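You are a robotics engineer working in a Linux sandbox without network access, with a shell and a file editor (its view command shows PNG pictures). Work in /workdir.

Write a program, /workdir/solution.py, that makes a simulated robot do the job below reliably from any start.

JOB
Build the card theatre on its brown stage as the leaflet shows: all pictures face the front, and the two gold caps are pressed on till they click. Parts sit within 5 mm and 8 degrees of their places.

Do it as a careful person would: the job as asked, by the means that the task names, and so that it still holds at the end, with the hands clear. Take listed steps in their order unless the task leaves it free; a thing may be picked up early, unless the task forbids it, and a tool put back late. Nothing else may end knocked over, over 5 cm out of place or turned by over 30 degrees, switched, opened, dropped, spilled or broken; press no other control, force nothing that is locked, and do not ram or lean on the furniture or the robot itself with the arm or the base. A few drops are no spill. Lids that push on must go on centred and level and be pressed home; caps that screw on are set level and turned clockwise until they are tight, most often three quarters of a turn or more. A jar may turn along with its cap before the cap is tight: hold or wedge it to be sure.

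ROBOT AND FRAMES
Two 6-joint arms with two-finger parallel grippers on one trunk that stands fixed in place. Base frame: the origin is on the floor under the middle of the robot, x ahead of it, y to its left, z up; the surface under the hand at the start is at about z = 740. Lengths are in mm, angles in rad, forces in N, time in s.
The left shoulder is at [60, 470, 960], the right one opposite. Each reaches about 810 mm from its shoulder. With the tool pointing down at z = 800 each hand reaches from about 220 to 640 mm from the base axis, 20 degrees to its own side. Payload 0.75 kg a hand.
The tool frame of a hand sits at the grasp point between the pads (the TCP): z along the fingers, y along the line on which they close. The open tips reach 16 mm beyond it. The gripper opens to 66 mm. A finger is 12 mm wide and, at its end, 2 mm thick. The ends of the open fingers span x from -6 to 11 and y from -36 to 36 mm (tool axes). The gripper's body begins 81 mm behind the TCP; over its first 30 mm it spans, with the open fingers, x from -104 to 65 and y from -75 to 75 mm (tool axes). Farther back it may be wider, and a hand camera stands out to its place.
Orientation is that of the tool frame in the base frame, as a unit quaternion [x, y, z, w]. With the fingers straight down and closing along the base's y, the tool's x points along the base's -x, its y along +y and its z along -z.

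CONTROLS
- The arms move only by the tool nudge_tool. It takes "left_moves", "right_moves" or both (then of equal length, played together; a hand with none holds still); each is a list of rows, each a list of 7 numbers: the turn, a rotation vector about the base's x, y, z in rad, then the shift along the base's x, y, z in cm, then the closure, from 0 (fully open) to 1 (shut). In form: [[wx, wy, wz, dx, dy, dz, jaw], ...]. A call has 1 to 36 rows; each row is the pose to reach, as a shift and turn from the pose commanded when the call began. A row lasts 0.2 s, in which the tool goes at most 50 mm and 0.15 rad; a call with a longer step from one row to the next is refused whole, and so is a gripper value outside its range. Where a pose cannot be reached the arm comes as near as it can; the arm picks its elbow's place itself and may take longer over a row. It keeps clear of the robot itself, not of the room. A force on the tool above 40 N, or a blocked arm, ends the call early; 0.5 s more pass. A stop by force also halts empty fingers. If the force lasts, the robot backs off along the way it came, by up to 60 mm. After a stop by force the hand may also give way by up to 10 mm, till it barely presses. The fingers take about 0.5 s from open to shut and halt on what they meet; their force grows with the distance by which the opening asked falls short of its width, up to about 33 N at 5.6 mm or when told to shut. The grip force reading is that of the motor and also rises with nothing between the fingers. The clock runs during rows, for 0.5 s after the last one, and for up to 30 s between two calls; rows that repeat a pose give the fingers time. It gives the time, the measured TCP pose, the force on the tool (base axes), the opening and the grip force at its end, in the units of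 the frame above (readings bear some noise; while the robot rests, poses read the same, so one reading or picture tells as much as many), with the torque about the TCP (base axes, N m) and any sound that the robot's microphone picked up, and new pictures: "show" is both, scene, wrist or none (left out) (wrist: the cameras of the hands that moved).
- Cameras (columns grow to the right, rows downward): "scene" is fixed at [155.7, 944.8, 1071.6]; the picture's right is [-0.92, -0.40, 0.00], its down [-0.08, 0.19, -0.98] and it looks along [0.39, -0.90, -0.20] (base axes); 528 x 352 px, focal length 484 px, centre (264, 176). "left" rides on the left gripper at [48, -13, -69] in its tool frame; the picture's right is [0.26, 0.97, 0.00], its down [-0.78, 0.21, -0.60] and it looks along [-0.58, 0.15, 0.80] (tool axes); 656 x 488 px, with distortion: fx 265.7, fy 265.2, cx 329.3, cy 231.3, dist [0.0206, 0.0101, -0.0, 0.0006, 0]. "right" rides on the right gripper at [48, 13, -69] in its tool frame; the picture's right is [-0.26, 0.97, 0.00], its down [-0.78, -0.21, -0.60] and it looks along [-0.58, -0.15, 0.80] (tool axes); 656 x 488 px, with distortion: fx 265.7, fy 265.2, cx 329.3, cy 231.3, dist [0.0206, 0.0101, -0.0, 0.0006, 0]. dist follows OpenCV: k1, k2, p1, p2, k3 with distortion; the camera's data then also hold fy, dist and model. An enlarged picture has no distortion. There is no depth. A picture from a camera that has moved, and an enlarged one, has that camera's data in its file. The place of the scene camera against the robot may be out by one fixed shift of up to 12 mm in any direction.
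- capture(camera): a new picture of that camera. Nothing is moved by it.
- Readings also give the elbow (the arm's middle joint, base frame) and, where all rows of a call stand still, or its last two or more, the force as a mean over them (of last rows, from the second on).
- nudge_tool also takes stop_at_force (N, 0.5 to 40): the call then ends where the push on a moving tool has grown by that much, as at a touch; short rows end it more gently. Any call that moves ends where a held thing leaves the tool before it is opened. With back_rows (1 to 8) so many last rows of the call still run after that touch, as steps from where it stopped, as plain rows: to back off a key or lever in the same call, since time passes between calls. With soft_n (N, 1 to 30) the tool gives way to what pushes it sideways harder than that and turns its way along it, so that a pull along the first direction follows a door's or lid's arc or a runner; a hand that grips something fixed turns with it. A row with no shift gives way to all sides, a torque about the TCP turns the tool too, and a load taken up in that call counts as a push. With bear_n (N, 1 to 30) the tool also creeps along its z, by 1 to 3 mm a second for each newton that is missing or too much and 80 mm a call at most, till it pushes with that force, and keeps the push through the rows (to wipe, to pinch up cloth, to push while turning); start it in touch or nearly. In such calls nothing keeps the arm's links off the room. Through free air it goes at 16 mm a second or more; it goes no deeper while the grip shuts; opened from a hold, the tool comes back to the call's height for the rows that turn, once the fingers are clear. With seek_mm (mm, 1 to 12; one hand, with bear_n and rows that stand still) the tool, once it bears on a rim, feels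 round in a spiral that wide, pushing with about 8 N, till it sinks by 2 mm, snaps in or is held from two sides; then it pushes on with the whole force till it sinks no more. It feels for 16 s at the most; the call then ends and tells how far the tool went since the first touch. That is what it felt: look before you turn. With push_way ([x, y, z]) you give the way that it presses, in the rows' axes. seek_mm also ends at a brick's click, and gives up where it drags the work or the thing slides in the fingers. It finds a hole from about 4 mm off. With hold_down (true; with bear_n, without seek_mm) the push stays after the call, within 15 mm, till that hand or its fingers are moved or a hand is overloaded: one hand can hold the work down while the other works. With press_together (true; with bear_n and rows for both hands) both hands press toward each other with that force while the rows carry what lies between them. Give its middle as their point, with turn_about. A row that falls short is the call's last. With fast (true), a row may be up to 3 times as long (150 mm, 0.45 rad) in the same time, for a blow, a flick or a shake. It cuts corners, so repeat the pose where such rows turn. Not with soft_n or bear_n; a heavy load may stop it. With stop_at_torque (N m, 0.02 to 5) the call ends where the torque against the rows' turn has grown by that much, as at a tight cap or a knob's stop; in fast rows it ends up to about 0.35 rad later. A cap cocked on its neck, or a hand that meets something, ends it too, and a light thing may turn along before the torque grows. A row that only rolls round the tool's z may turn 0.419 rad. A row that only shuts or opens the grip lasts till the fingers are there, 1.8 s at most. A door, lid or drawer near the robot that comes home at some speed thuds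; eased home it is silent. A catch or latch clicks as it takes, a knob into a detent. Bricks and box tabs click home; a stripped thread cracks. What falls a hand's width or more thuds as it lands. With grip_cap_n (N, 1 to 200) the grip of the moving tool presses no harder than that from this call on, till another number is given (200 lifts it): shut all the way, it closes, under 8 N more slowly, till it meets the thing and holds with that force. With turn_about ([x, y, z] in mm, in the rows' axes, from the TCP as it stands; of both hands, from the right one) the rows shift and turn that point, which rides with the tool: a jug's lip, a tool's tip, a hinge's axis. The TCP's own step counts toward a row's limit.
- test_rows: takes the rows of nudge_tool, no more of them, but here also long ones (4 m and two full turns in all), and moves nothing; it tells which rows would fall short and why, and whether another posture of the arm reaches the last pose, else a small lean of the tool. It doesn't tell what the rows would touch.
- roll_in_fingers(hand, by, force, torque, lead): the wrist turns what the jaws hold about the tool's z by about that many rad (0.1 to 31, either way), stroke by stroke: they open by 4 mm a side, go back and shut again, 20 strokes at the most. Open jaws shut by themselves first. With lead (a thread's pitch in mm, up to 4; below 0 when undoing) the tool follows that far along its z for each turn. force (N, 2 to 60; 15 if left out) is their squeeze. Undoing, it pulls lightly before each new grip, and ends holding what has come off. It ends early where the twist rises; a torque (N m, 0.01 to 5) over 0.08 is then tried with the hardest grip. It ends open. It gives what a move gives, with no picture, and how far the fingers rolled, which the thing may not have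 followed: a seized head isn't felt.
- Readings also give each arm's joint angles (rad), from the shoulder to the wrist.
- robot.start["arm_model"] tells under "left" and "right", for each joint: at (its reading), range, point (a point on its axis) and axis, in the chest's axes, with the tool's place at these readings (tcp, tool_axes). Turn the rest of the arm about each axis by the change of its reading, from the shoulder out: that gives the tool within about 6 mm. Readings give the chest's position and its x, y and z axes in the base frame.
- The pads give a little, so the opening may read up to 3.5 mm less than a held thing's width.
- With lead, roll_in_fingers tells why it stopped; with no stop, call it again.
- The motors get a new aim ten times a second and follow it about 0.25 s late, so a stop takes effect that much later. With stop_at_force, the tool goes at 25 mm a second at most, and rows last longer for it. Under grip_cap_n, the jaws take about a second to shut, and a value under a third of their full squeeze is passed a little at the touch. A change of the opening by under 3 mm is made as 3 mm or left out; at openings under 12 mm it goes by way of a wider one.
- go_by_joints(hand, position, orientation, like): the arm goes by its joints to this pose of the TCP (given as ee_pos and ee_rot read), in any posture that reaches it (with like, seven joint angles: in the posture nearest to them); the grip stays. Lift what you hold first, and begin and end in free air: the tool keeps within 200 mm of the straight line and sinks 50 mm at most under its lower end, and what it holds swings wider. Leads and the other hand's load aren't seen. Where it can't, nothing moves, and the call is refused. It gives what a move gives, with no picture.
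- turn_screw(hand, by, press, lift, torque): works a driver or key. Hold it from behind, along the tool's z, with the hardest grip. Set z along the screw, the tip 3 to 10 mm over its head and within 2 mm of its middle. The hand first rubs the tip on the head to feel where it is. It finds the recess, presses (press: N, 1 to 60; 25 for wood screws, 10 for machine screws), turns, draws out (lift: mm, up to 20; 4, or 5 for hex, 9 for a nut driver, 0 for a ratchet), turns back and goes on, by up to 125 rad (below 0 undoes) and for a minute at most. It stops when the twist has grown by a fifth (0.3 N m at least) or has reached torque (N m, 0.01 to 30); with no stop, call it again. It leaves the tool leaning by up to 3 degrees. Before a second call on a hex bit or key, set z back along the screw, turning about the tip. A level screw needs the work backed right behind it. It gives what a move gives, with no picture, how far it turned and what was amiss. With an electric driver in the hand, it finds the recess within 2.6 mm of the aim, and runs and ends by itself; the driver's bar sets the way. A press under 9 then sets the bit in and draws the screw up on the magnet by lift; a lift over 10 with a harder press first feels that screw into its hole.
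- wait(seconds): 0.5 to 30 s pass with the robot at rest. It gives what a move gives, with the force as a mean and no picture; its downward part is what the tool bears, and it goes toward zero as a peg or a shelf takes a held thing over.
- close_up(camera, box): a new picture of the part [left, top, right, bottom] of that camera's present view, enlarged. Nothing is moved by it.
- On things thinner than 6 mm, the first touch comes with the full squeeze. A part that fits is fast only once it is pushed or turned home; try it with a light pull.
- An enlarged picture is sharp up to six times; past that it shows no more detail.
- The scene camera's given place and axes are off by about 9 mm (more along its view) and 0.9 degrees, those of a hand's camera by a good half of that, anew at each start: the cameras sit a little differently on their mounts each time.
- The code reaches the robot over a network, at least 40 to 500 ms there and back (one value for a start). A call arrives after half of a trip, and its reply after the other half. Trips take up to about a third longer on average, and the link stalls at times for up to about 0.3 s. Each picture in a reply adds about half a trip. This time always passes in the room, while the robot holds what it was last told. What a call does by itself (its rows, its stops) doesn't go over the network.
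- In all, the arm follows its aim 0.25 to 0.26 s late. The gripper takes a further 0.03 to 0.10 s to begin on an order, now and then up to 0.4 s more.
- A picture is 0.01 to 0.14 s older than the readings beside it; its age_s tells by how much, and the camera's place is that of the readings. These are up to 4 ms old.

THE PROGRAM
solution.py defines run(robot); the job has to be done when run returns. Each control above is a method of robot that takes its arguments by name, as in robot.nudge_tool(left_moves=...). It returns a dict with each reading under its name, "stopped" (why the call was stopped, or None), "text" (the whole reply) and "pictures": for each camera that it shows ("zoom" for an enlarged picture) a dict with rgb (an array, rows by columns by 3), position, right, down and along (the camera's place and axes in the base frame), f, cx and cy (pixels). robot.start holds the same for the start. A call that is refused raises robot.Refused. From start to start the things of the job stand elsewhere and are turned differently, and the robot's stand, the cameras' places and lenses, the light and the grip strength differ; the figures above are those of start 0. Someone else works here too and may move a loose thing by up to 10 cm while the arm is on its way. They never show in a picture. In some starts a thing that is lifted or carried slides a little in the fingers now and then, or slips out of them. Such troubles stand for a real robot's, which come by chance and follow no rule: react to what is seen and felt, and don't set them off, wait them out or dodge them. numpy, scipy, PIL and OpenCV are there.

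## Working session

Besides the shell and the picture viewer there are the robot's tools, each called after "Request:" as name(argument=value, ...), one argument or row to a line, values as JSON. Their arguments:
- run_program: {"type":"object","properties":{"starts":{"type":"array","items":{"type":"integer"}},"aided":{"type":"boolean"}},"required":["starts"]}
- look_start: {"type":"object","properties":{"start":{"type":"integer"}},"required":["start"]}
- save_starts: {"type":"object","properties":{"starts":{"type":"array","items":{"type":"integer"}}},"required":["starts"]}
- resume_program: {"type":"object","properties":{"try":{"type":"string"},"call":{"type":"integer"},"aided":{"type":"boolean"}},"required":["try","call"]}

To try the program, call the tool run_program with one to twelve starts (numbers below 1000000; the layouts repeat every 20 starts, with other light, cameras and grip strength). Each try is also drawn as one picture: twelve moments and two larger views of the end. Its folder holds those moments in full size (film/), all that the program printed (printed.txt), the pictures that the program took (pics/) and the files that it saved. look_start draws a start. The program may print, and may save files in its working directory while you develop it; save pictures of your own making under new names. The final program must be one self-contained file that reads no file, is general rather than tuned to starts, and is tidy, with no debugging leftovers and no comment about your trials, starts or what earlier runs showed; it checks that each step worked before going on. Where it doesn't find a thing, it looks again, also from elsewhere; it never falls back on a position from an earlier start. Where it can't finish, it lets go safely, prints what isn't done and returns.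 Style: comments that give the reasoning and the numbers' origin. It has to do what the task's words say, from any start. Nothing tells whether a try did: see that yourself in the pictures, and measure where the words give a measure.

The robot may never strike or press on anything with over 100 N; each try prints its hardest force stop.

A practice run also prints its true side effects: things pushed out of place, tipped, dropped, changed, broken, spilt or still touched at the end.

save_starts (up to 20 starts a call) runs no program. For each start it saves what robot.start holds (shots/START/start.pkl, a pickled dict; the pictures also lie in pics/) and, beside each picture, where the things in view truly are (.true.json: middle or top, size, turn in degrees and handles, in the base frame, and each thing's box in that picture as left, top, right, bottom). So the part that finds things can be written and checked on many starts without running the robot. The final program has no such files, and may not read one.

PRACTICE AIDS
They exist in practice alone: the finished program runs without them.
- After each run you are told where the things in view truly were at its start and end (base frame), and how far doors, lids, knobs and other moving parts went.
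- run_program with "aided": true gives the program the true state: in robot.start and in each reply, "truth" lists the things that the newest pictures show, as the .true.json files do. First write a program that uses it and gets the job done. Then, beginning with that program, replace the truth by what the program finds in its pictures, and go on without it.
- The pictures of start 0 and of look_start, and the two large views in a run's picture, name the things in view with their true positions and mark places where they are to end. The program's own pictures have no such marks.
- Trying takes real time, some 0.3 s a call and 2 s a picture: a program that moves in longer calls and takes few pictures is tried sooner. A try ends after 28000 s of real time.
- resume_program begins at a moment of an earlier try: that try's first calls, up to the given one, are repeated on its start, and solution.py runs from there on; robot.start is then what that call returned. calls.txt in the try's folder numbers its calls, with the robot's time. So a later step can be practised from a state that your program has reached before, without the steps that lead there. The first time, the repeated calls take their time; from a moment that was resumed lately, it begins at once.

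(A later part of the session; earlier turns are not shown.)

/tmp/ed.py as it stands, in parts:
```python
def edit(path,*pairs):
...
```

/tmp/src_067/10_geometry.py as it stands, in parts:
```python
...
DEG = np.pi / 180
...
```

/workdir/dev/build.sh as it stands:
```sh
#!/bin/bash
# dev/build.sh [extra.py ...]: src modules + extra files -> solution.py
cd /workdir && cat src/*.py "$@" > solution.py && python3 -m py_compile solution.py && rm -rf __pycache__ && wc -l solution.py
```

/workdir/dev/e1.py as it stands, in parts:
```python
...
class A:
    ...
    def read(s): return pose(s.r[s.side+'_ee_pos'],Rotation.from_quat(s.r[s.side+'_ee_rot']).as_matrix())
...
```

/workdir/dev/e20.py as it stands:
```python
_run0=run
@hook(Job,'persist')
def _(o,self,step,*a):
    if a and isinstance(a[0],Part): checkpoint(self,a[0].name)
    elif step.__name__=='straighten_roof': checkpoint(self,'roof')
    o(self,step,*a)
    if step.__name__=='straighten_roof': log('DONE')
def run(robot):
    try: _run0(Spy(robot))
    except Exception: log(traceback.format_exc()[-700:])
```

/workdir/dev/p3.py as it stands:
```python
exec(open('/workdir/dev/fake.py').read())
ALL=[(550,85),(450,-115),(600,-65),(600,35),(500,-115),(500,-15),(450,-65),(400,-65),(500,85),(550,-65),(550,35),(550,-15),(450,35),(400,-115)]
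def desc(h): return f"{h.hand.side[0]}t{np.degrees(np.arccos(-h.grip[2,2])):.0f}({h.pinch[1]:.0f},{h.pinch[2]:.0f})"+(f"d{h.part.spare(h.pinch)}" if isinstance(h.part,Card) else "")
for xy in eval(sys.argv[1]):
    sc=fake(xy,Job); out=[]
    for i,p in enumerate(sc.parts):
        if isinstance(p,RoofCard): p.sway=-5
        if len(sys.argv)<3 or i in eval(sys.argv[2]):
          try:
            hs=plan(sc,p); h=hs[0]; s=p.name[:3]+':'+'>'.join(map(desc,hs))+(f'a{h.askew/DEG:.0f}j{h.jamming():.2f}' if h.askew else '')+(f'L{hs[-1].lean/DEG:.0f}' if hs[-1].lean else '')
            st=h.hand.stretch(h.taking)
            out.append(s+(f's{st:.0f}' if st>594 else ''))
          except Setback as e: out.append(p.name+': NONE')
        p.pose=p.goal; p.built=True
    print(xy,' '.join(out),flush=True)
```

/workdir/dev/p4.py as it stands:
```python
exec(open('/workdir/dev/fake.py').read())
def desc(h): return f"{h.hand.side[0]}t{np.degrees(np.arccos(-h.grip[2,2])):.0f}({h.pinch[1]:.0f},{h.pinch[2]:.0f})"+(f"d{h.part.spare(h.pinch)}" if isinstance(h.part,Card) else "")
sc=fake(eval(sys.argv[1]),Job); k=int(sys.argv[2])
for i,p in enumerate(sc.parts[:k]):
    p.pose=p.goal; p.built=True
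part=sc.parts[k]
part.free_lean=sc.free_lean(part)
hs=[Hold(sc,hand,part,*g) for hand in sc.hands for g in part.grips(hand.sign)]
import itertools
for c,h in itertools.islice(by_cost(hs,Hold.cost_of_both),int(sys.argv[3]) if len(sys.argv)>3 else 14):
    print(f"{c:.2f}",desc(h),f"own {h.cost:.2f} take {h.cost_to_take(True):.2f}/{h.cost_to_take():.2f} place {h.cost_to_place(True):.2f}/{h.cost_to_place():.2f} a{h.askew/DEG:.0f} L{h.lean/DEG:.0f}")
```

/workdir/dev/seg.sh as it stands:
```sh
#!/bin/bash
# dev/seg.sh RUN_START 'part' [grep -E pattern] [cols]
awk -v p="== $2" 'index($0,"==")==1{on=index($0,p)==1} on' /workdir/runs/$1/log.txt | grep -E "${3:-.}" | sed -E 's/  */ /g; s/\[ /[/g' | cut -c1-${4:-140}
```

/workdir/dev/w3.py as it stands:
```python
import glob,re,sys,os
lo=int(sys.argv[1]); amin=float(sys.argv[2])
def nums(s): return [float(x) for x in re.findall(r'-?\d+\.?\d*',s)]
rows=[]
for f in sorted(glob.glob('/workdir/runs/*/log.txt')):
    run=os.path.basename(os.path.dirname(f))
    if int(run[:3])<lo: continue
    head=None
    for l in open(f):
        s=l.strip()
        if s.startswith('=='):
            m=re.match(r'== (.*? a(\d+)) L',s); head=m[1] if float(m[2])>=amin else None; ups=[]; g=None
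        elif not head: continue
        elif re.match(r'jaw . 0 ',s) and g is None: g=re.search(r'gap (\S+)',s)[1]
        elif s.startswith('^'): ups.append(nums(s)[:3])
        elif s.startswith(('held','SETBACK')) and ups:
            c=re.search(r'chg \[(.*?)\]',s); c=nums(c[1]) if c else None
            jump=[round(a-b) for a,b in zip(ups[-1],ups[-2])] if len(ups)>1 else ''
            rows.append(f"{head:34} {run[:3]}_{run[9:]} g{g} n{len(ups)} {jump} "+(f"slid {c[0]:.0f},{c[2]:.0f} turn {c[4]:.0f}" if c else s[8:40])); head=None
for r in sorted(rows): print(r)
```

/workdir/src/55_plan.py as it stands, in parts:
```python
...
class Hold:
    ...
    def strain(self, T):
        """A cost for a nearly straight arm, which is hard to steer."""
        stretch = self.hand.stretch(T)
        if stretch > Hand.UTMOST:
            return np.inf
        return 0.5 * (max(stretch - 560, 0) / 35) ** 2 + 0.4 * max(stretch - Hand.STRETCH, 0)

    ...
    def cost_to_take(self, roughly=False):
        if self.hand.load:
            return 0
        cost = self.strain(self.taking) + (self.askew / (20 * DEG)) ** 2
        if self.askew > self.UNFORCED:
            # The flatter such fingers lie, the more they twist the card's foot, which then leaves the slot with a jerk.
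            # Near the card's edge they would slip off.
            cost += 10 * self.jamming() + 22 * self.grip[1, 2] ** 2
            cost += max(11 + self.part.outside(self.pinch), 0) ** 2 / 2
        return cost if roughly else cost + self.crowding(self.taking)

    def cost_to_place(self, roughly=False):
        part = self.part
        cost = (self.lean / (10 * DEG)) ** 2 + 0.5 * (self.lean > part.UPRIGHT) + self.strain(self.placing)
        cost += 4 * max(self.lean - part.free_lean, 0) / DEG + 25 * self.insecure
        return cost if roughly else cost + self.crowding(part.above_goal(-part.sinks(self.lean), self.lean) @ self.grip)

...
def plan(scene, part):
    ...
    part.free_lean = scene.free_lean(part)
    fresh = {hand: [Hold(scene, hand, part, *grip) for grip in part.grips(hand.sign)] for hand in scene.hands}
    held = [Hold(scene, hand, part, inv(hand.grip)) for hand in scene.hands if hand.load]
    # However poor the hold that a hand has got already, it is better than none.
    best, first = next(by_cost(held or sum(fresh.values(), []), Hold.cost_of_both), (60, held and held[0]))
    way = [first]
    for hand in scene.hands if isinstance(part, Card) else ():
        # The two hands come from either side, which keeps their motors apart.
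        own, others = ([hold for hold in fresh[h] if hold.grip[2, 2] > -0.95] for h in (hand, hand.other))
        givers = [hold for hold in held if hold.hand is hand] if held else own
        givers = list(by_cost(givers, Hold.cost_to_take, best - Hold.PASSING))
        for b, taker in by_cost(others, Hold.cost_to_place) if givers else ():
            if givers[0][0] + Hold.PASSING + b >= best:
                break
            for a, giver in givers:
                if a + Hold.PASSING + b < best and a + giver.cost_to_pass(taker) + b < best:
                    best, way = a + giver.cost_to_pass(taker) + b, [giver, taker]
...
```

```bash
cd /workdir; cp -r src /tmp/src_069; python3 dev/w3.py 69 10; dev/seg.sh 069_start3032 'arch' . 150 | grep -v " loc " | sed -n '1p;12,60p'; dev/seg.sh 069_start3044 'arch' "==|BUILT|relax|jaw|SETB" 150; dev/seg.sh 069_start3052 'arch' "==|BUILT|SETB" 150
```

```text
arch r t16 (-65,119) a26           069_3023 g6.2 n4 [1, 2, 9] slid 0,-1 turn 1
arch r t16 (-65,119) a26           069_3043 g7.2 n4 [5, -7, 9] slid -1,1 turn -1
arch r t16 (-65,119) a28           069_3032 g7.5 n3 [9, -7, 10] slid 1,1 turn 2
arch r t16 (-65,119) a28           069_3044 g7.8 n5 [5, -5, 12] slid 1,1 turn -1
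arch r t16 (-65,119) a28           069_3052 g7.8 n8 [3, -14, 10] slid 0,1 turn -1
arch r t8 (-68,118) a28            069_3022 g8.6 n3 [5, 0, 13] slid 1,1 turn -1
backdrop l t24 (10,119) a27        069_3032 g9.0 n11 [6, 11, 17] slid 1,6 turn 0
backdrop l t24 (10,119) a31        069_3022 g10.2 n3 [9, 6, 17] slid -1,4 turn 1
backdrop l t24 (3,120) a25         069_3023 g6.5 n4 [4, 2, 8] slid -0,1 turn 1
backdrop l t24 (3,120) a25         069_3043 g7.1 n5 [7, 9, 11] slid -0,1 turn 1
backdrop l t24 (3,120) a27         069_3052 g9.2 n9 [10, 14, 20] slid 1,3 turn 1
backdrop l t40 (89,117) a22        069_3044 g5.6 n5 [4, 6, 8] slid -2,4 turn 0
== arch r t16 (-65,119) a28 L13 c568 t930 real1240
 held #105 848 0.99 chg [1.2 0.1 1.4 -0. 2.4 0.2] off [4.6 -6.4 33.1 2.3 -6.3 40.6] rot [-2.4 -16.3 -0.4] c596 t999 gap 1.5 F [-8.2, -7.7, -1.5]
 steer r True 0 [1.6 -0.3 15.9 1.8 -0.3 16.3] [1.4 -0.1 0.1 -0.1 -0.2 0.1] s587 c597 t1002 gap 1.5 F [1.0, 2.0, 2.2]
 held #106 922 1.00 chg [-0. 0.2 0.6 0.1 -0.1 -0.1] off [1.2 -0.1 7.7 2. -0.1 7.7] rot [0. -12.3 0.2] c601 t1004 gap 1.5 F [-10.8, -8.2, -0.6]
 steer r True 4 [-1.5 -0.7 4.3 -1.6 -0.7 3.9] [0.6 -0.3 1. 0.1 0.1 -0. ] s591 c605 t1010 gap 1.5 F [10.6, 9.5, -0.8]
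 > lower [-0.8 -0.9 -4. ] g1.5 [0 0 -1] 
 held #107 884 0.99 chg [-0. -0.1 0.2 0.3 -0. -0. ] off [-0. -1.1 -3.7 -0.2 -1.1 -3.5] rot [-0. -12.5 -0. ] c609 t1013 gap 1.5 F [0.5, 0.2, -1.2]
 > relax [2.6 1.5 -2.5] g1.5 [1 2 1] 
 > open_t [-23.9 -64. 113.9] g62.8 [2 0 1] 
 jaw r 63 [0.2 0.1 0. 0. -0.1 0. ] c611 t1017 gap 62.8 F [1.5, 0.1, 0.8]
 > go_str [-23.4 -63.7 121.4] g62.8 [14 12 1] 
 BUILT arch #108 878 0.99 [-0.1 1. 8.6 0. -10.7 -0. ] c614
 jaw l 66.0 [0.4 -0.5 0.2 -0.1 -0. 0. ] c617 t1027 gap 65.8 F [-5.6, 3.3, -0.7]
 stage [(np.int64(496), np.float64(0.89)), (np.int64(242), np.float64(0.96))] [0.46, 0.57, 0.09]
 BUILT arch #109 834 1.00 [0. 0.9 8.7 0. -10.8 -0. ] c621
 jaw l 66.0 [0.9 0.4 0.3 0.2 -0.2 0. ] c624 t1035 gap 65.8 F [-4.3, 6.7, -1.9]
 stage [(np.int64(536), np.float64(0.83)), (np.int64(194), np.float64(0.97))] [0.44, 0.69, 0.07]
 BUILT arch #110 778 0.85 [-0.1 0.7 7.5 0. -10. -0. ] c628
SETBACK the arch isn't in its place c628 check < build < persist < run < run < <module> < _run_code < _run_module_as_main
 jaw l 65.8 [0. -0. 0.1 -0. -0. 0. ] c631 t1042 gap 65.8 F [0.8, 0.3, -0.7]
 jaw r 62.8 [0.7 0.8 0.1 0.2 -0.2 0. ] c635 t1046 gap 62.8 F [2.2, 1.6, 0.5]
== arch l t40 (3,118) a0 L2 c636 t1047 real1379
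 stand arch #111 578 0.95 [0.5 -0.1 1.8 -0.1 -1. -0.1]
 jaw l 15.0 [0.2 -1. -0.1 0.1 0.1 -0.4] c641 t1058 gap 15.0 F [-6.0, 4.3, 0.5]
 steer l True 0 [0.5 1.3 0.4 -0.1 0. 0. ] s554 c642 t1060 gap 15.0 F [-11.8, 6.4, -0.8]
 steer l True 3 [-0. -0.6 -0.2 -0.2 0.2 -0. ] s554 c646 t1065 gap 15.0 F [10.6, -6.8, -2.2]
 jaw l 0 [-0.1 0.2 0.1 0.1 0. 0.1] c647 t1066 gap 1.5 F [12.2, -6.9, -0.8]
 ^ [-23.6 3.6 127.9] g1.5 s556 [0 1 -5]
 jaw r 66.0 [0.1 0.5 -0.2 -0.2 -0.1 0.2] c652 t1077 gap 65.8 F [0.2, -0.3, -0.6]
 stage [(np.int64(475), np.float64(0.91)), (np.int64(243), np.float64(0.86))] [0.48, 1.13, 0.07]
 held #112 878 0.97 chg [0.7 -0. 0.7 -0.2 -0.1 -0.1] off [2. 0.5 36. 3.3 0.5 36.7] rot [-0.2 -4.1 0.4] c656 t1080 gap 1.5 F [-11.3, 6.5, -1.8]
 steer l True 2 [0.4 0.9 17.1 0.4 0.9 17. ] [0.2 0.8 1. 0. -0.1 0. ] s590 c659 t1085 gap 1.5 F [-15.2, 9.7, -1.1]
 held #113 926 0.99 chg [0.1 0.2 0.5 -0.1 -0. -0.1] off [1.5 -0.1 8.5 2.6 -0.1 9.8] rot [-0.4 -2. 0.4] c663 t1088 gap 1.5 F [-3.2, 1.0, 1.4]
 steer l True 5 [-2.4 0.9 3.2 -2.4 0.9 3. ] [-0. 0.1 0.2 0.1 0.2 0. ] s590 c668 t1095 gap 1.5 F [-16.0, 10.0, -1.7]
 > lower [-0.4 -2.6 -0.5] g1.5 [11 -4 9] 
 > creep [-1.7 -2.6 0. ] g1.5 [1 0 3] 
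 > creep [-0.4 -2.2 -0.5] g1.5 [-7 3 5] 
 > creep [-0.2 -1.9 -0.6] g1.5 [-16 9 0] 
 > creep [1.3 -2.8 -0.5] g1.5 [-16 9 1] 
 > creep [2.3 -1.4 -4.6] g1.5 [2 -2 3] 
 steer l False 3 [-0.5 -0. -13.4 -0.5 -0. -13.7] [-0.3 -0.2 -1. 0.1 0.1 0. ] s589 c677 t1106 gap 1.5 F [9.6, -6.0, -2.9]
 held #114 872 0.99 chg [-0. -0.6 -0.4 -0.3 0.2 0.1] off [-0.5 0.4 -12.7 -0.2 0.4 -13.7] rot [0.3 -2.1 0.1] c680 t1108 gap 1.5 F [9.8, -6.7, -2.3]
 > relax [0.7 0.3 -13.1] g1.5 [-4 3 1] 
 > open_t [-2.3 1.5 106.5] g15.5 [5 -3 2] 
 jaw l 15.0 [1.3 -0.9 0.4 -0.3 -0.5 0. ] c682 t1111 gap 15.5 F [5.2, -3.2, 2.2]
 > go_str [-1.5 1.4 133. ] g15.5 [12 -6 -1] 
 BUILT arch #115 951 0.97 [0.1 -0.3 -0.3 0. -2.6 -0.1] c685
== arch r t16 (-65,119) a28 L14 c517 t857 real1119
 jaw r 34.0 [-0.1 -0.1 0.1 -0. 0.2 0. ] c522 t870 gap 34.1 F [-13.1, -2.9, -1.8]
 jaw r 0 [-0.8 0.1 -1. -0.3 0.2 0.5] c526 t883 gap 7.8 F [-4.4, -1.3, 5.9]
 jaw l 66.0 [-0.2 -0.4 -0.2 0.1 -0.1 -0. ] c537 t918 gap 65.7 F [1.3, 1.3, 2.8]
 > relax [0.4 0.2 -4.9] g1.6 [-10 -9 -4] 
 jaw r 66 [-0.3 -0.4 1.5 -0.1 0.1 0. ] c556 t940 gap 65.7 F [-11.7, -11.1, -1.5]
 BUILT arch #99 930 0.99 [-0.3 0. 9.2 0.1 -12.1 0. ] c559
 jaw l 66.0 [0.5 0.1 0.6 0.1 0.1 0.1] c562 t952 gap 65.7 F [-5.7, 4.7, -2.1]
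 BUILT arch #100 831 1.00 [-0.2 -0. 9.4 0.1 -12.1 0. ] c566
 jaw l 66.0 [0. 0.3 -0. 0.1 -0.1 -0. ] c569 t960 gap 65.7 F [5.3, -6.4, -0.5]
 BUILT arch #101 681 0.71 [1. -0.5 3.6 0.3 -8.7 0.4] c573
SETBACK the arch isn't in its place c573 check < build < persist < run < run < <module> < _run_code < _run_module_as_main
 jaw l 65.7 [-0. -0.1 0.1 -0. -0. -0. ] c576 t967 gap 65.7 F [0.2, -0.2, -1.4]
 jaw r 65.7 [0.1 0. 0.2 0. 0. -0. ] c580 t971 gap 65.7 F [-0.9, 0.6, -2.5]
== arch l t40 (3,118) a0 L0 c581 t972 real1267
 jaw l 15.0 [0.3 -0.4 -0.6 -0.1 0. -0.4] c586 t984 gap 15.2 F [-7.0, 4.9, 0.7]
 jaw l 0 [1.2 -0. 1.2 0.1 -0.4 -0. ] c595 t997 gap 1.2 F [-8.7, 6.1, 0.4]
 jaw r 66.0 [0.2 0.2 0.3 0. -0. -0. ] c600 t1007 gap 65.7 F [-5.6, -8.6, -2.2]
 > relax [0.4 -0.1 -12.9] g1.2 [8 -4 1] 
 jaw l 15.0 [-0.7 0.3 1.5 -0. 0. -0.2] c625 t1036 gap 15.2 F [-13.2, 7.8, -0.8]
 BUILT arch #106 885 0.99 [-0.5 -0.4 0.4 0. 1. 0. ] c628
== arch r t16 (-65,119) a28 L13 c594 t872 real1180
 BUILT arch #109 911 0.99 [-0. 0.6 9.6 0.2 -13.6 -0. ] c641
 BUILT arch #110 856 1.00 [0. 0.3 9.6 0.2 -13.6 -0.1] c648
 BUILT arch #111 870 0.99 [0.2 0.1 9.5 0.2 -13.7 -0.1] c655
SETBACK the arch isn't in its place c655 check < build < persist < run < run < <module> < _run_code < _run_module_as_main
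== arch l t40 (3,118) a0 L2 c663 t976 real1312
 BUILT arch #116 841 0.98 [0.1 -0.4 -0.3 0. -2.9 -0. ] c702
```

```bash
cd /workdir && dev/seg.sh 069_start3022 'right cap' . 190 | grep -v " loc " | head -30; dev/seg.sh 069_start3032 'right rail' . 150 | grep -v " loc " | head -40; grep -h "== .* rail" runs/06[6789]*/log.txt | cut -d' ' -f2-8 | sort | uniq -c | sort -rn | head -20
```

```text
== right cap r t8 (0,5) a0 L0 c32 t39 real86
 cap #18 65 0.86 [-125. -72.2 -0. ] [0.2 -0.4 -0.2]
 jaw r 36.0 [0.3 0.2 -0.1 0.1 -0.1 -0.1] c37 t45 gap 36.0 F [-8.0, -5.0, 1.2]
 steer r True 0 [0.8 1.1 1.1 0.4 -0.2 -0.1] s517 c38 t46 gap 36.0 F [-0.1, -0.7, 2.1]
 steer r False 4 [0.6 0.3 1.3 -0.1 -0. 0.2] s519 c43 t51 gap 36.0 F [-3.1, -3.4, -1.1]
 jaw r 0 [0.8 -0.2 0.6 -0. -0.2 -0.1] c44 t52 gap 16.5 F [-1.0, -1.8, -0.5]
 stage [(np.int64(152), np.float64(0.97)), (np.int64(321), np.float64(0.94))] [0.47, 0.15, 0.0]
 cap #19 38 1.00 [-60.4 -35.1 23.2] [0.7 -0.1 -0. ]
 cap #20 38 1.00 [-58.4 -35.1 23.5] [-1.2 -0.1 -0.4]
 cap #21 10 0.27 [-62.4 -35.1 22.9] [0.7 -0.5 0.2]
 steer r True 2 [-1.5 -1.5 4.2 -1.5 -1.5 4.2] [0.1 -0.2 1.2 -0.2 0. 0. ] s591 c51 t61 gap 16.5 F [2.3, 1.0, -0.9]
 steer r False 3 [-0.5 -0.5 -5.6 -0.5 -0.5 -5.6] [-0.5 -0.4 -1.6 -0.1 0.1 0.1] s592 c55 t66 gap 16.5 F [2.7, 1.6, -3.9]
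 steer r True 0 [-65.4 -37.3 -5.3 -65.4 -37.3 -5.3] [-0.7 0.4 -0.1 0.1 0.1 0. ] s518 c59 t75 gap 16.5 F [1.0, 0.0, 2.6]
 steer r True 0 [-65.3 -37.4 -17.3 -65.3 -37.4 -17.3] [-0.7 0.4 -0. -0. 0.2 0.2] s519 c60 t76 gap 16.5 F [0.3, -0.3, 1.8]
 jaw r 36.0 [0.6 -0.4 -0.4 -0.1 -0.3 -0.3] c61 t77 gap 36.6 F [2.0, 0.7, 3.3]
SETBACK the right cap doesn't click c61 press_on < build < persist < run < run < <module> < _run_code < _run_module_as_main
 jaw l 66.0 [-0.1 -0.1 0.1 -0.1 0. 0. ] c64 t80 gap 66.0 F [0.1, -0.8, -1.1]
 jaw r 36.6 [0.1 -0. 0.1 0. -0. -0. ] c68 t84 gap 36.6 F [-2.7, -1.9, -1.3]
 cap #22 44 0.96 [-142. 88. 0.] [2.1 3.9 -0. ]
 cap #23 31 0.84 [-132. -72. 0.] [0.8 -0.5 -0. ]
== right cap r t8 (0,5) a0 L0 c72 t88 real137
 cap #24 61 0.80 [-131.2 -72.5 -0. ] [-0. -0.2 -0.2]
 jaw r 36.0 [0.5 0.6 -0.1 0.2 -0.2 -0.1] c77 t94 gap 36.0 F [-5.1, -4.4, 1.1]
 steer r True 2 [0.1 -1. -0.2 0.1 0.1 -0.4] s512 c80 t97 gap 36.0 F [8.1, 7.7, -3.8]
 steer r True 4 [0.8 -0.2 -0.4 -0.1 -0. 0. ] s514 c85 t102 gap 36.0 F [8.7, 7.4, -3.6]
 jaw r 0 [0.1 0.5 0.7 0.1 -0.2 -0.1] c86 t103 gap 16.5 F [8.3, 6.9, 0.7]
 stage [(np.int64(142), np.float64(0.99)), (np.int64(320), np.float64(0.96))] [1.08, 0.4, 0.01]
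 cap #25 33 0.97 [-58.4 -34.5 22.4] [0.5 -0.1 0.5]
 cap #26 32 0.97 [-56.4 -34.5 22.7] [-1.4 -0.1 0.1]
 cap #27 7 0.18 [-60.4 -34.5 22.1] [-0.7 -0.5 -0.2]
== right rail r t56 (-3,23) a0 L0 c685 t1114 real1486
 stand right rail #117 124 0.90 [-0.1 0.5 -0.2 -0.1 0.4 0.2]
 jaw r 15.0 [1.3 0.9 0.9 0.1 -0.3 0.3] c690 t1130 gap 14.8 F [-3.9, -0.1, 2.8]
 steer r True 0 [0.1 0.4 0. 0. -0.3 0. ] s554 c691 t1134 gap 14.8 F [-10.1, -1.4, 3.5]
 steer r False 4 [-0.8 0.1 -2.1 0. 0.2 -0.3] s560 c696 t1140 gap 14.8 F [12.0, 1.4, -5.0]
 jaw r 0 [0.8 -0.9 0.5 0. -0.1 -0.2] c697 t1141 gap 1.5 F [8.4, 1.5, 0.5]
 ^ [0.3 -4.2 31.7] g1.5 s555 [11 2 -7]
 jaw l 66.0 [2.1 -1. 1. -0.4 -0.3 0.3] c703 t1162 gap 66.0 F [-2.6, 0.7, 0.4]
 stage [(np.int64(152), np.float64(0.76)), (np.int64(19), np.float64(0.76))] [0.37, 1.08, -0.01]
 stand backdrop #118 168 0.80 [-0. -0.2 -0. 0.3 -2.3 -0.5]
 stand arch #119 105 0.76 [0.3 -0.7 0. -0. -2.9 0.1]
 held #120 229 0.93 chg [3.6 0.1 1.1 0.1 2.2 -0. ] off [0.9 4.5 15.9 1. 4.6 21.2] rot [-0.4 2.4 0.1] c707 t1166 gap 1.2 F [-4.1, -4.6, 1.8]
 steer r True 1 [0.7 0.6 17.7 0.3 0.6 17. ] [0.4 -0.4 1.3 0. -0.3 -0.2] s578 c709 t1169 gap 1.2 F [-0.3, -0.1, -3.5]
 held #121 248 0.94 chg [0.8 0. 0.4 -0.2 -0.3 -0.1] off [1.2 0.6 8.4 0.9 0.6 7.5] rot [0.1 -0.4 -0.1] c713 t1171 gap 1.2 F [0.8, 1.6, 2.5]
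SETBACK the right rail has shifted in the fingers c713 review < carry < build < persist < run < run < <module> < _run_code < _run_module_as_main
 jaw l 66.0 [0.1 -0. 0.2 -0. -0. -0. ] c716 t1175 gap 66.0 F [-2.6, 1.4, -1.2]
== right rail r t58 (-3,26) a0 L0 > l t40 (12,10) a0 L3 > r t56 (-8,11) a0 L0 c720 t1179 real1556
 jaw l 66.0 [1.1 -1.1 1.2 0. -0.7 -0.3] c724 t1196 gap 66.0 F [-2.2, 5.5, 1.3]
 stage [(np.int64(460), np.float64(0.9)), (np.int64(180), np.float64(0.93))] [0.45, 1.3, 0.09]
 held #122 220 0.92 chg [-0.4 0.3 0.5 0.3 0.7 0.6] off [-106.6 -288.7 -12.3 19.3 -163.4 -11. ] rot [0. 1. 89.7] c728 t1199 gap 1.2 F [-0.6, -0.1, 2.8]
 steer l True 1 [0.8 -0.2 1. 0. -0.4 -0.1] s472 c730 t1205 gap 21.0 F [-4.9, 4.9, 0.1]
 steer l True 2 [0.3 -0.3 0.3 0. 0.1 0. ] s481 c733 t1210 gap 21.0 F [6.7, -6.5, -2.3]
 jaw l 0 [0.1 -0. 0.2 -0.1 -0.1 0.3] c734 t1211 gap 1.5 F [7.7, -8.2, 0.6]
 jaw r 21.0 [-0.2 -0.3 -0.5 -0.1 -0.1 0.1] c735 t1212 gap 21.2 F [-2.1, -2.6, 0.9]
 jaw r 66.0 [1.5 2. 0.9 0. -0.3 -0. ] c741 t1224 gap 66.0 F [-0.4, -2.6, 1.3]
 stage [(np.int64(647), np.float64(0.97)), (np.int64(71), np.float64(0.9))] [0.63, 1.25, -0.02]
 held #123 219 0.90 chg [-0.3 0.2 0.4 -0.4 0.1 -0.3] off [-103.5 -289. -6.2 22.5 -161.2 -6.1] rot [-0.3 -0.2 90.8] c745 t1227 gap 1.5 F [0.1, -0.7, -3
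 steer r True 3 [-0.7 -1.5 -1. -0.2 0. -0.3] s430 c749 t1236 gap 21.0 F [3.8, 3.7, -4.2]
 steer r False 4 [-0.5 0.5 -1.1 -0.2 -0.2 0.1] s447 c754 t1242 gap 21.0 F [5.3, 5.6, -2.7]
 jaw r 0 [0.2 -0.4 0.5 0. 0. -0.1] c755 t1244 gap 1.5 F [6.6, 5.8, -0.9]
 jaw l 21.0 [0.3 -0.5 0.5 -0.2 -0.2 -0.1] c756 t1244 gap 20.5 F [1.9, -3.3, -1.4]
 jaw l 66.0 [0.3 -1.4 0.7 0.1 -0.3 -0.2] c761 t1264 gap 65.8 F [-10.0, 5.6, -2.2]
 stage [(np.int64(151), np.float64(0.79)), (np.int64(29), np.float64(0.83))] [0.27, 1.19, -0.03]
 stand backdrop #124 199 0.87 [-0.2 -1. -0. -0. -1.9 -0.4]
 stand arch #125 154 0.86 [0.3 -0.6 0. 0.1 -2.8 0.1]
 held #126 221 0.91 chg [1. 0.5 -1.1 -0.4 0.4 -0.3] off [0.4 -1.6 21.7 0.6 -1.6 22.5] rot [-0. 0.4 0.1] c765 t1267 gap 1.5 F [-1.0, -0.3, 1.5]
 steer r True 0 [-0.2 -0.6 17. 0.3 -0.6 16.7] [-0.6 -0.2 0.8 0.1 -0.1 0.2] s578 c766 t1269 gap 1.5 F [1.3, 1.4, 3.8]
 held #128 223 0.94 chg [-0.6 -0.5 -1.1 0.7 0.2 -0.1] off [1.8 -0.3 7.3 0.2 -0.2 7.5] rot [-0.3 0.1 -0.7] c770 t1271 gap 1.5 F [-7.5, -8.5, 0.6]
 steer r True 2 [0.7 1.1 4. 0.6 1.1 4.3] [1.2 -0.7 1.2 0.1 0.1 -0. ] s577 c772 t1274 gap 1.5 F [-0.5, -0.1, -4.2]
 > lower [-0.2 1.2 -2.5] g1.5 [0 -2 4] 
     14 right rail r t56 (-3,23) a0 L0
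      9 left rail l t48 (0,22) a0 L0
      7 right rail r t0 (0,20) a0 L0
      7 left rail l t24 (3,20) a0 L0
      6 right rail r t48 (-0,22) a0 L0
      6 left rail l t40 (-1,21) a0 L0
      5 right rail r t16 (4,20) a0 L0
      5 left rail l t8 (1,19) a0 L0
      4 right rail r t32 (2,21) a0 L0
      4 left rail l t56 (36,23) a0 L0
      3 right rail r t24 (-3,20) a0 L0
      3 left rail l t32 (-2,21) a0 L0
      2 left rail l t0 (0,20) a0 L0
      1 right rail r t69 (-3,26) a0 L0
      1 right rail r t58 (-3,26) a0 L0
      1 right rail r t16 (5,21) a0 L0
      1 right rail r t16 (5,19) a0 L3
      1 left rail l t8 (7,20) a0 L0
      1 left rail l t50 (0,25) a0 L0
      1 left rail l t40 (-4,25) a0 L0
```

```bash
cd /workdir && cat > /tmp/e.py <<'EOF'
exec(open('/workdir/dev/ed.py').read())
edit('src/55_plan.py',
("""        cost = (self.lean / (10 * DEG)) ** 2 + 0.5 * (self.lean > part.UPRIGHT) + self.strain(self.placing)
""","""        cost = (self.lean / (10 * DEG)) ** 2 + self.strain(self.placing)
        # A wall is top-heavy enough to stay wedged in its slot.
        cost += (self.lean > part.UPRIGHT) * (3.5 if isinstance(part, Wall) else 0.5)
"""))
EOF
python3 /tmp/e.py && dev/build.sh && time python3 dev/p3.py '[(600,35),(600,-65),(550,85),(550,-65),(550,35),(550,-15),(500,-115),(500,85)]' 'range(11,13)'; dev/build.sh dev/dbg.py dev/trace.py dev/e20.py
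```

```text
2223 solution.py
(600, 35) bac:lt24(10,119)d17>rt56(-34,119)d16>lt56(85,118)d18a26j0.15L15 arc:rt32(-84,111)d19a24j0.15L3
(600, -65) bac:lt24(10,119)d17>rt56(-85,118)d18a32j0.15L14 arc:rt8(-86,118)d17a26j0.15L3
(550, 85) bac:lt56(52,117)d18a6j0.33L3 arc:rt48(-27,116)d19a6j0.27
(550, -65) bac:lt40(3,118)d17>rt56(-76,112)d20a8j0.25L3 arc:rt32(1,111)d20
(550, 35) bac:lt64(85,115)d19a6j0.14L3 arc:rt40(-3,118)d17a6j0.21L1
(550, -15) bac:lt64(80,113)d20a4j0.16L8 arc:rt32(1,111)d20a6j0.28
(500, -115) bac:lt40(3,118)d17>rt48(-27,116)d19 arc:rt8(1,107)d20
(500, 85) bac:lt32(6,111)d20L3 arc:rt40(-23,114)d20
2388 solution.py
real	1m8.721s
user	1m8.334s
sys	0m0.360s
```

```bash
cd /workdir && cat > /tmp/e.py <<'EOF'
exec(open('/workdir/dev/ed.py').read())
edit('src/55_plan.py',
("""        # A wall is top-heavy enough to stay wedged in its slot.
        cost += (self.lean > part.UPRIGHT) * (3.5 if isinstance(part, Wall) else 0.5)
""","""        # The arch is top-heavy enough to stay wedged in its slot.
        cost += (self.lean > part.UPRIGHT) * (4 if part.name == "arch" else 0.5)
"""),("> -0.95]","> -0.97]"))
EOF
python3 /tmp/e.py && dev/build.sh && time python3 dev/p3.py '[(600,35),(600,-65),(597,35),(603,35),(603,-65)]' 'range(11,13)';  python3 dev/p4.py '(600,35)' 12 5;  python3 dev/p4.py '(600,-65)' 12 5
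```

```text
2223 solution.py
(600, 35) bac:lt16(2,118)d18>rt56(-57,121)d15>lt56(85,118)d18a28j0.16L15 arc:rt16(-65,119)d17>lt48(27,116)d19a29j0.11
(600, -65) bac:lt16(-4,119)d17>rt56(-85,118)d18a36j0.15L14 arc:rt8(-86,118)d17a26j0.15L3
(597, 35) bac:lt16(2,118)d18>rt56(-57,121)d15>lt56(81,115)d20a27j0.16L15 arc:rt16(-65,119)d17>lt48(27,116)d19a28j0.11
(603, 35) bac:lt16(-4,119)d17>rt64(-74,50)d20>lt56(89,120)d14a29j0.15L15 arc:rt16(-65,119)d17>lt48(27,116)d19a30j0.11
(603, -65) bac:lt16(-4,119)d17>rt48(-84,111)d19a36j0.15L15 arc:rt8(-86,118)d17a27j0.15L3
11.85 rt32(-84,111)d19 own 2.17 take 9.19/9.19 place 0.49/0.49 a24 L3
11.88 rt32(-87,116)d16 own 2.48 take 8.93/8.93 place 0.47/0.47 a25 L3
12.28 rt32(-89,120)d13 own 3.18 take 8.64/8.64 place 0.45/0.45 a25 L3
12.76 rt32(-85,102)d17 own 2.33 take 9.98/9.98 place 0.45/0.45 a24 L3
12.87 rt32(-88,107)d14 own 2.83 take 9.56/9.56 place 0.48/0.48 a24 L2
6.43 rt8(-86,118)d17 own 2.29 take 3.70/3.70 place 0.43/0.43 a26 L3
6.55 rt8(-79,113)d19 own 2.00 take 4.06/4.06 place 0.49/0.49 a26 L3
6.66 rt16(-65,119)d17 own 1.77 take 4.51/4.51 place 0.38/0.38 a26 L2
6.67 rt8(-85,113)d18 own 2.20 take 4.06/4.06 place 0.42/0.42 a26 L3
6.75 rt16(-63,114)d20 own 1.60 take 4.78/4.78 place 0.37/0.37 a25 L2
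real	0m41.089s
user	0m41.039s
sys	0m0.184s
```

```bash
cd /workdir && cat > /tmp/e.py <<'EOF'
exec(open('/workdir/dev/ed.py').read())
edit('src/55_plan.py',
("(self.askew / (20 * DEG)) ** 2\n","(self.askew / (17 * DEG)) ** 3\n"),("22 * self.grip[1, 2] ** 2","30 * self.grip[1, 2] ** 2"))
EOF
python3 /tmp/e.py && dev/build.sh && time python3 dev/p3.py '[(600,35),(600,-65),(597,35),(603,35),(603,-65),(550,85),(550,-15)]' 'range(11,13)'
```

```text
2223 solution.py
(600, 35) bac:lt16(21,119)d17>rt64(-18,123)d13>lt56(85,118)d18a27j0.15L15 arc:rt16(-65,119)d17>lt48(27,116)d19a29j0.11
(600, -65) bac:lt16(63,114)d20>rt56(-85,118)d18a30j0.15L14 arc:rt8(-86,118)d17a26j0.15L3
(597, 35) bac:lt16(2,118)d18>rt56(-57,121)d15>lt56(81,115)d20a27j0.16L15 arc:rt16(-65,119)d17>lt48(27,116)d19a28j0.11
(603, 35) bac:lt16(21,119)d17>rt64(-18,123)d13>lt56(89,120)d14a28j0.15L15 arc:rt16(-63,114)d20>lt48(27,116)d19a29j0.15
(603, -65) bac:lt16(65,119)d17>rt48(-84,111)d19a31j0.11L15 arc:rt8(-86,118)d17a27j0.15L3
(550, 85) bac:lt48(27,116)d19a5j0.32L7 arc:rt48(-27,116)d19a6j0.27
(550, -15) bac:lt64(80,113)d20a4j0.16L8 arc:rt32(1,111)d20a6j0.28
real	0m54.056s
user	0m54.020s
sys	0m0.209s
```

```bash
cd /workdir && dev/build.sh dev/dbg.py dev/trace.py dev/e20.py; cp -r src /tmp/src_070
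```

```text
2388 solution.py
```

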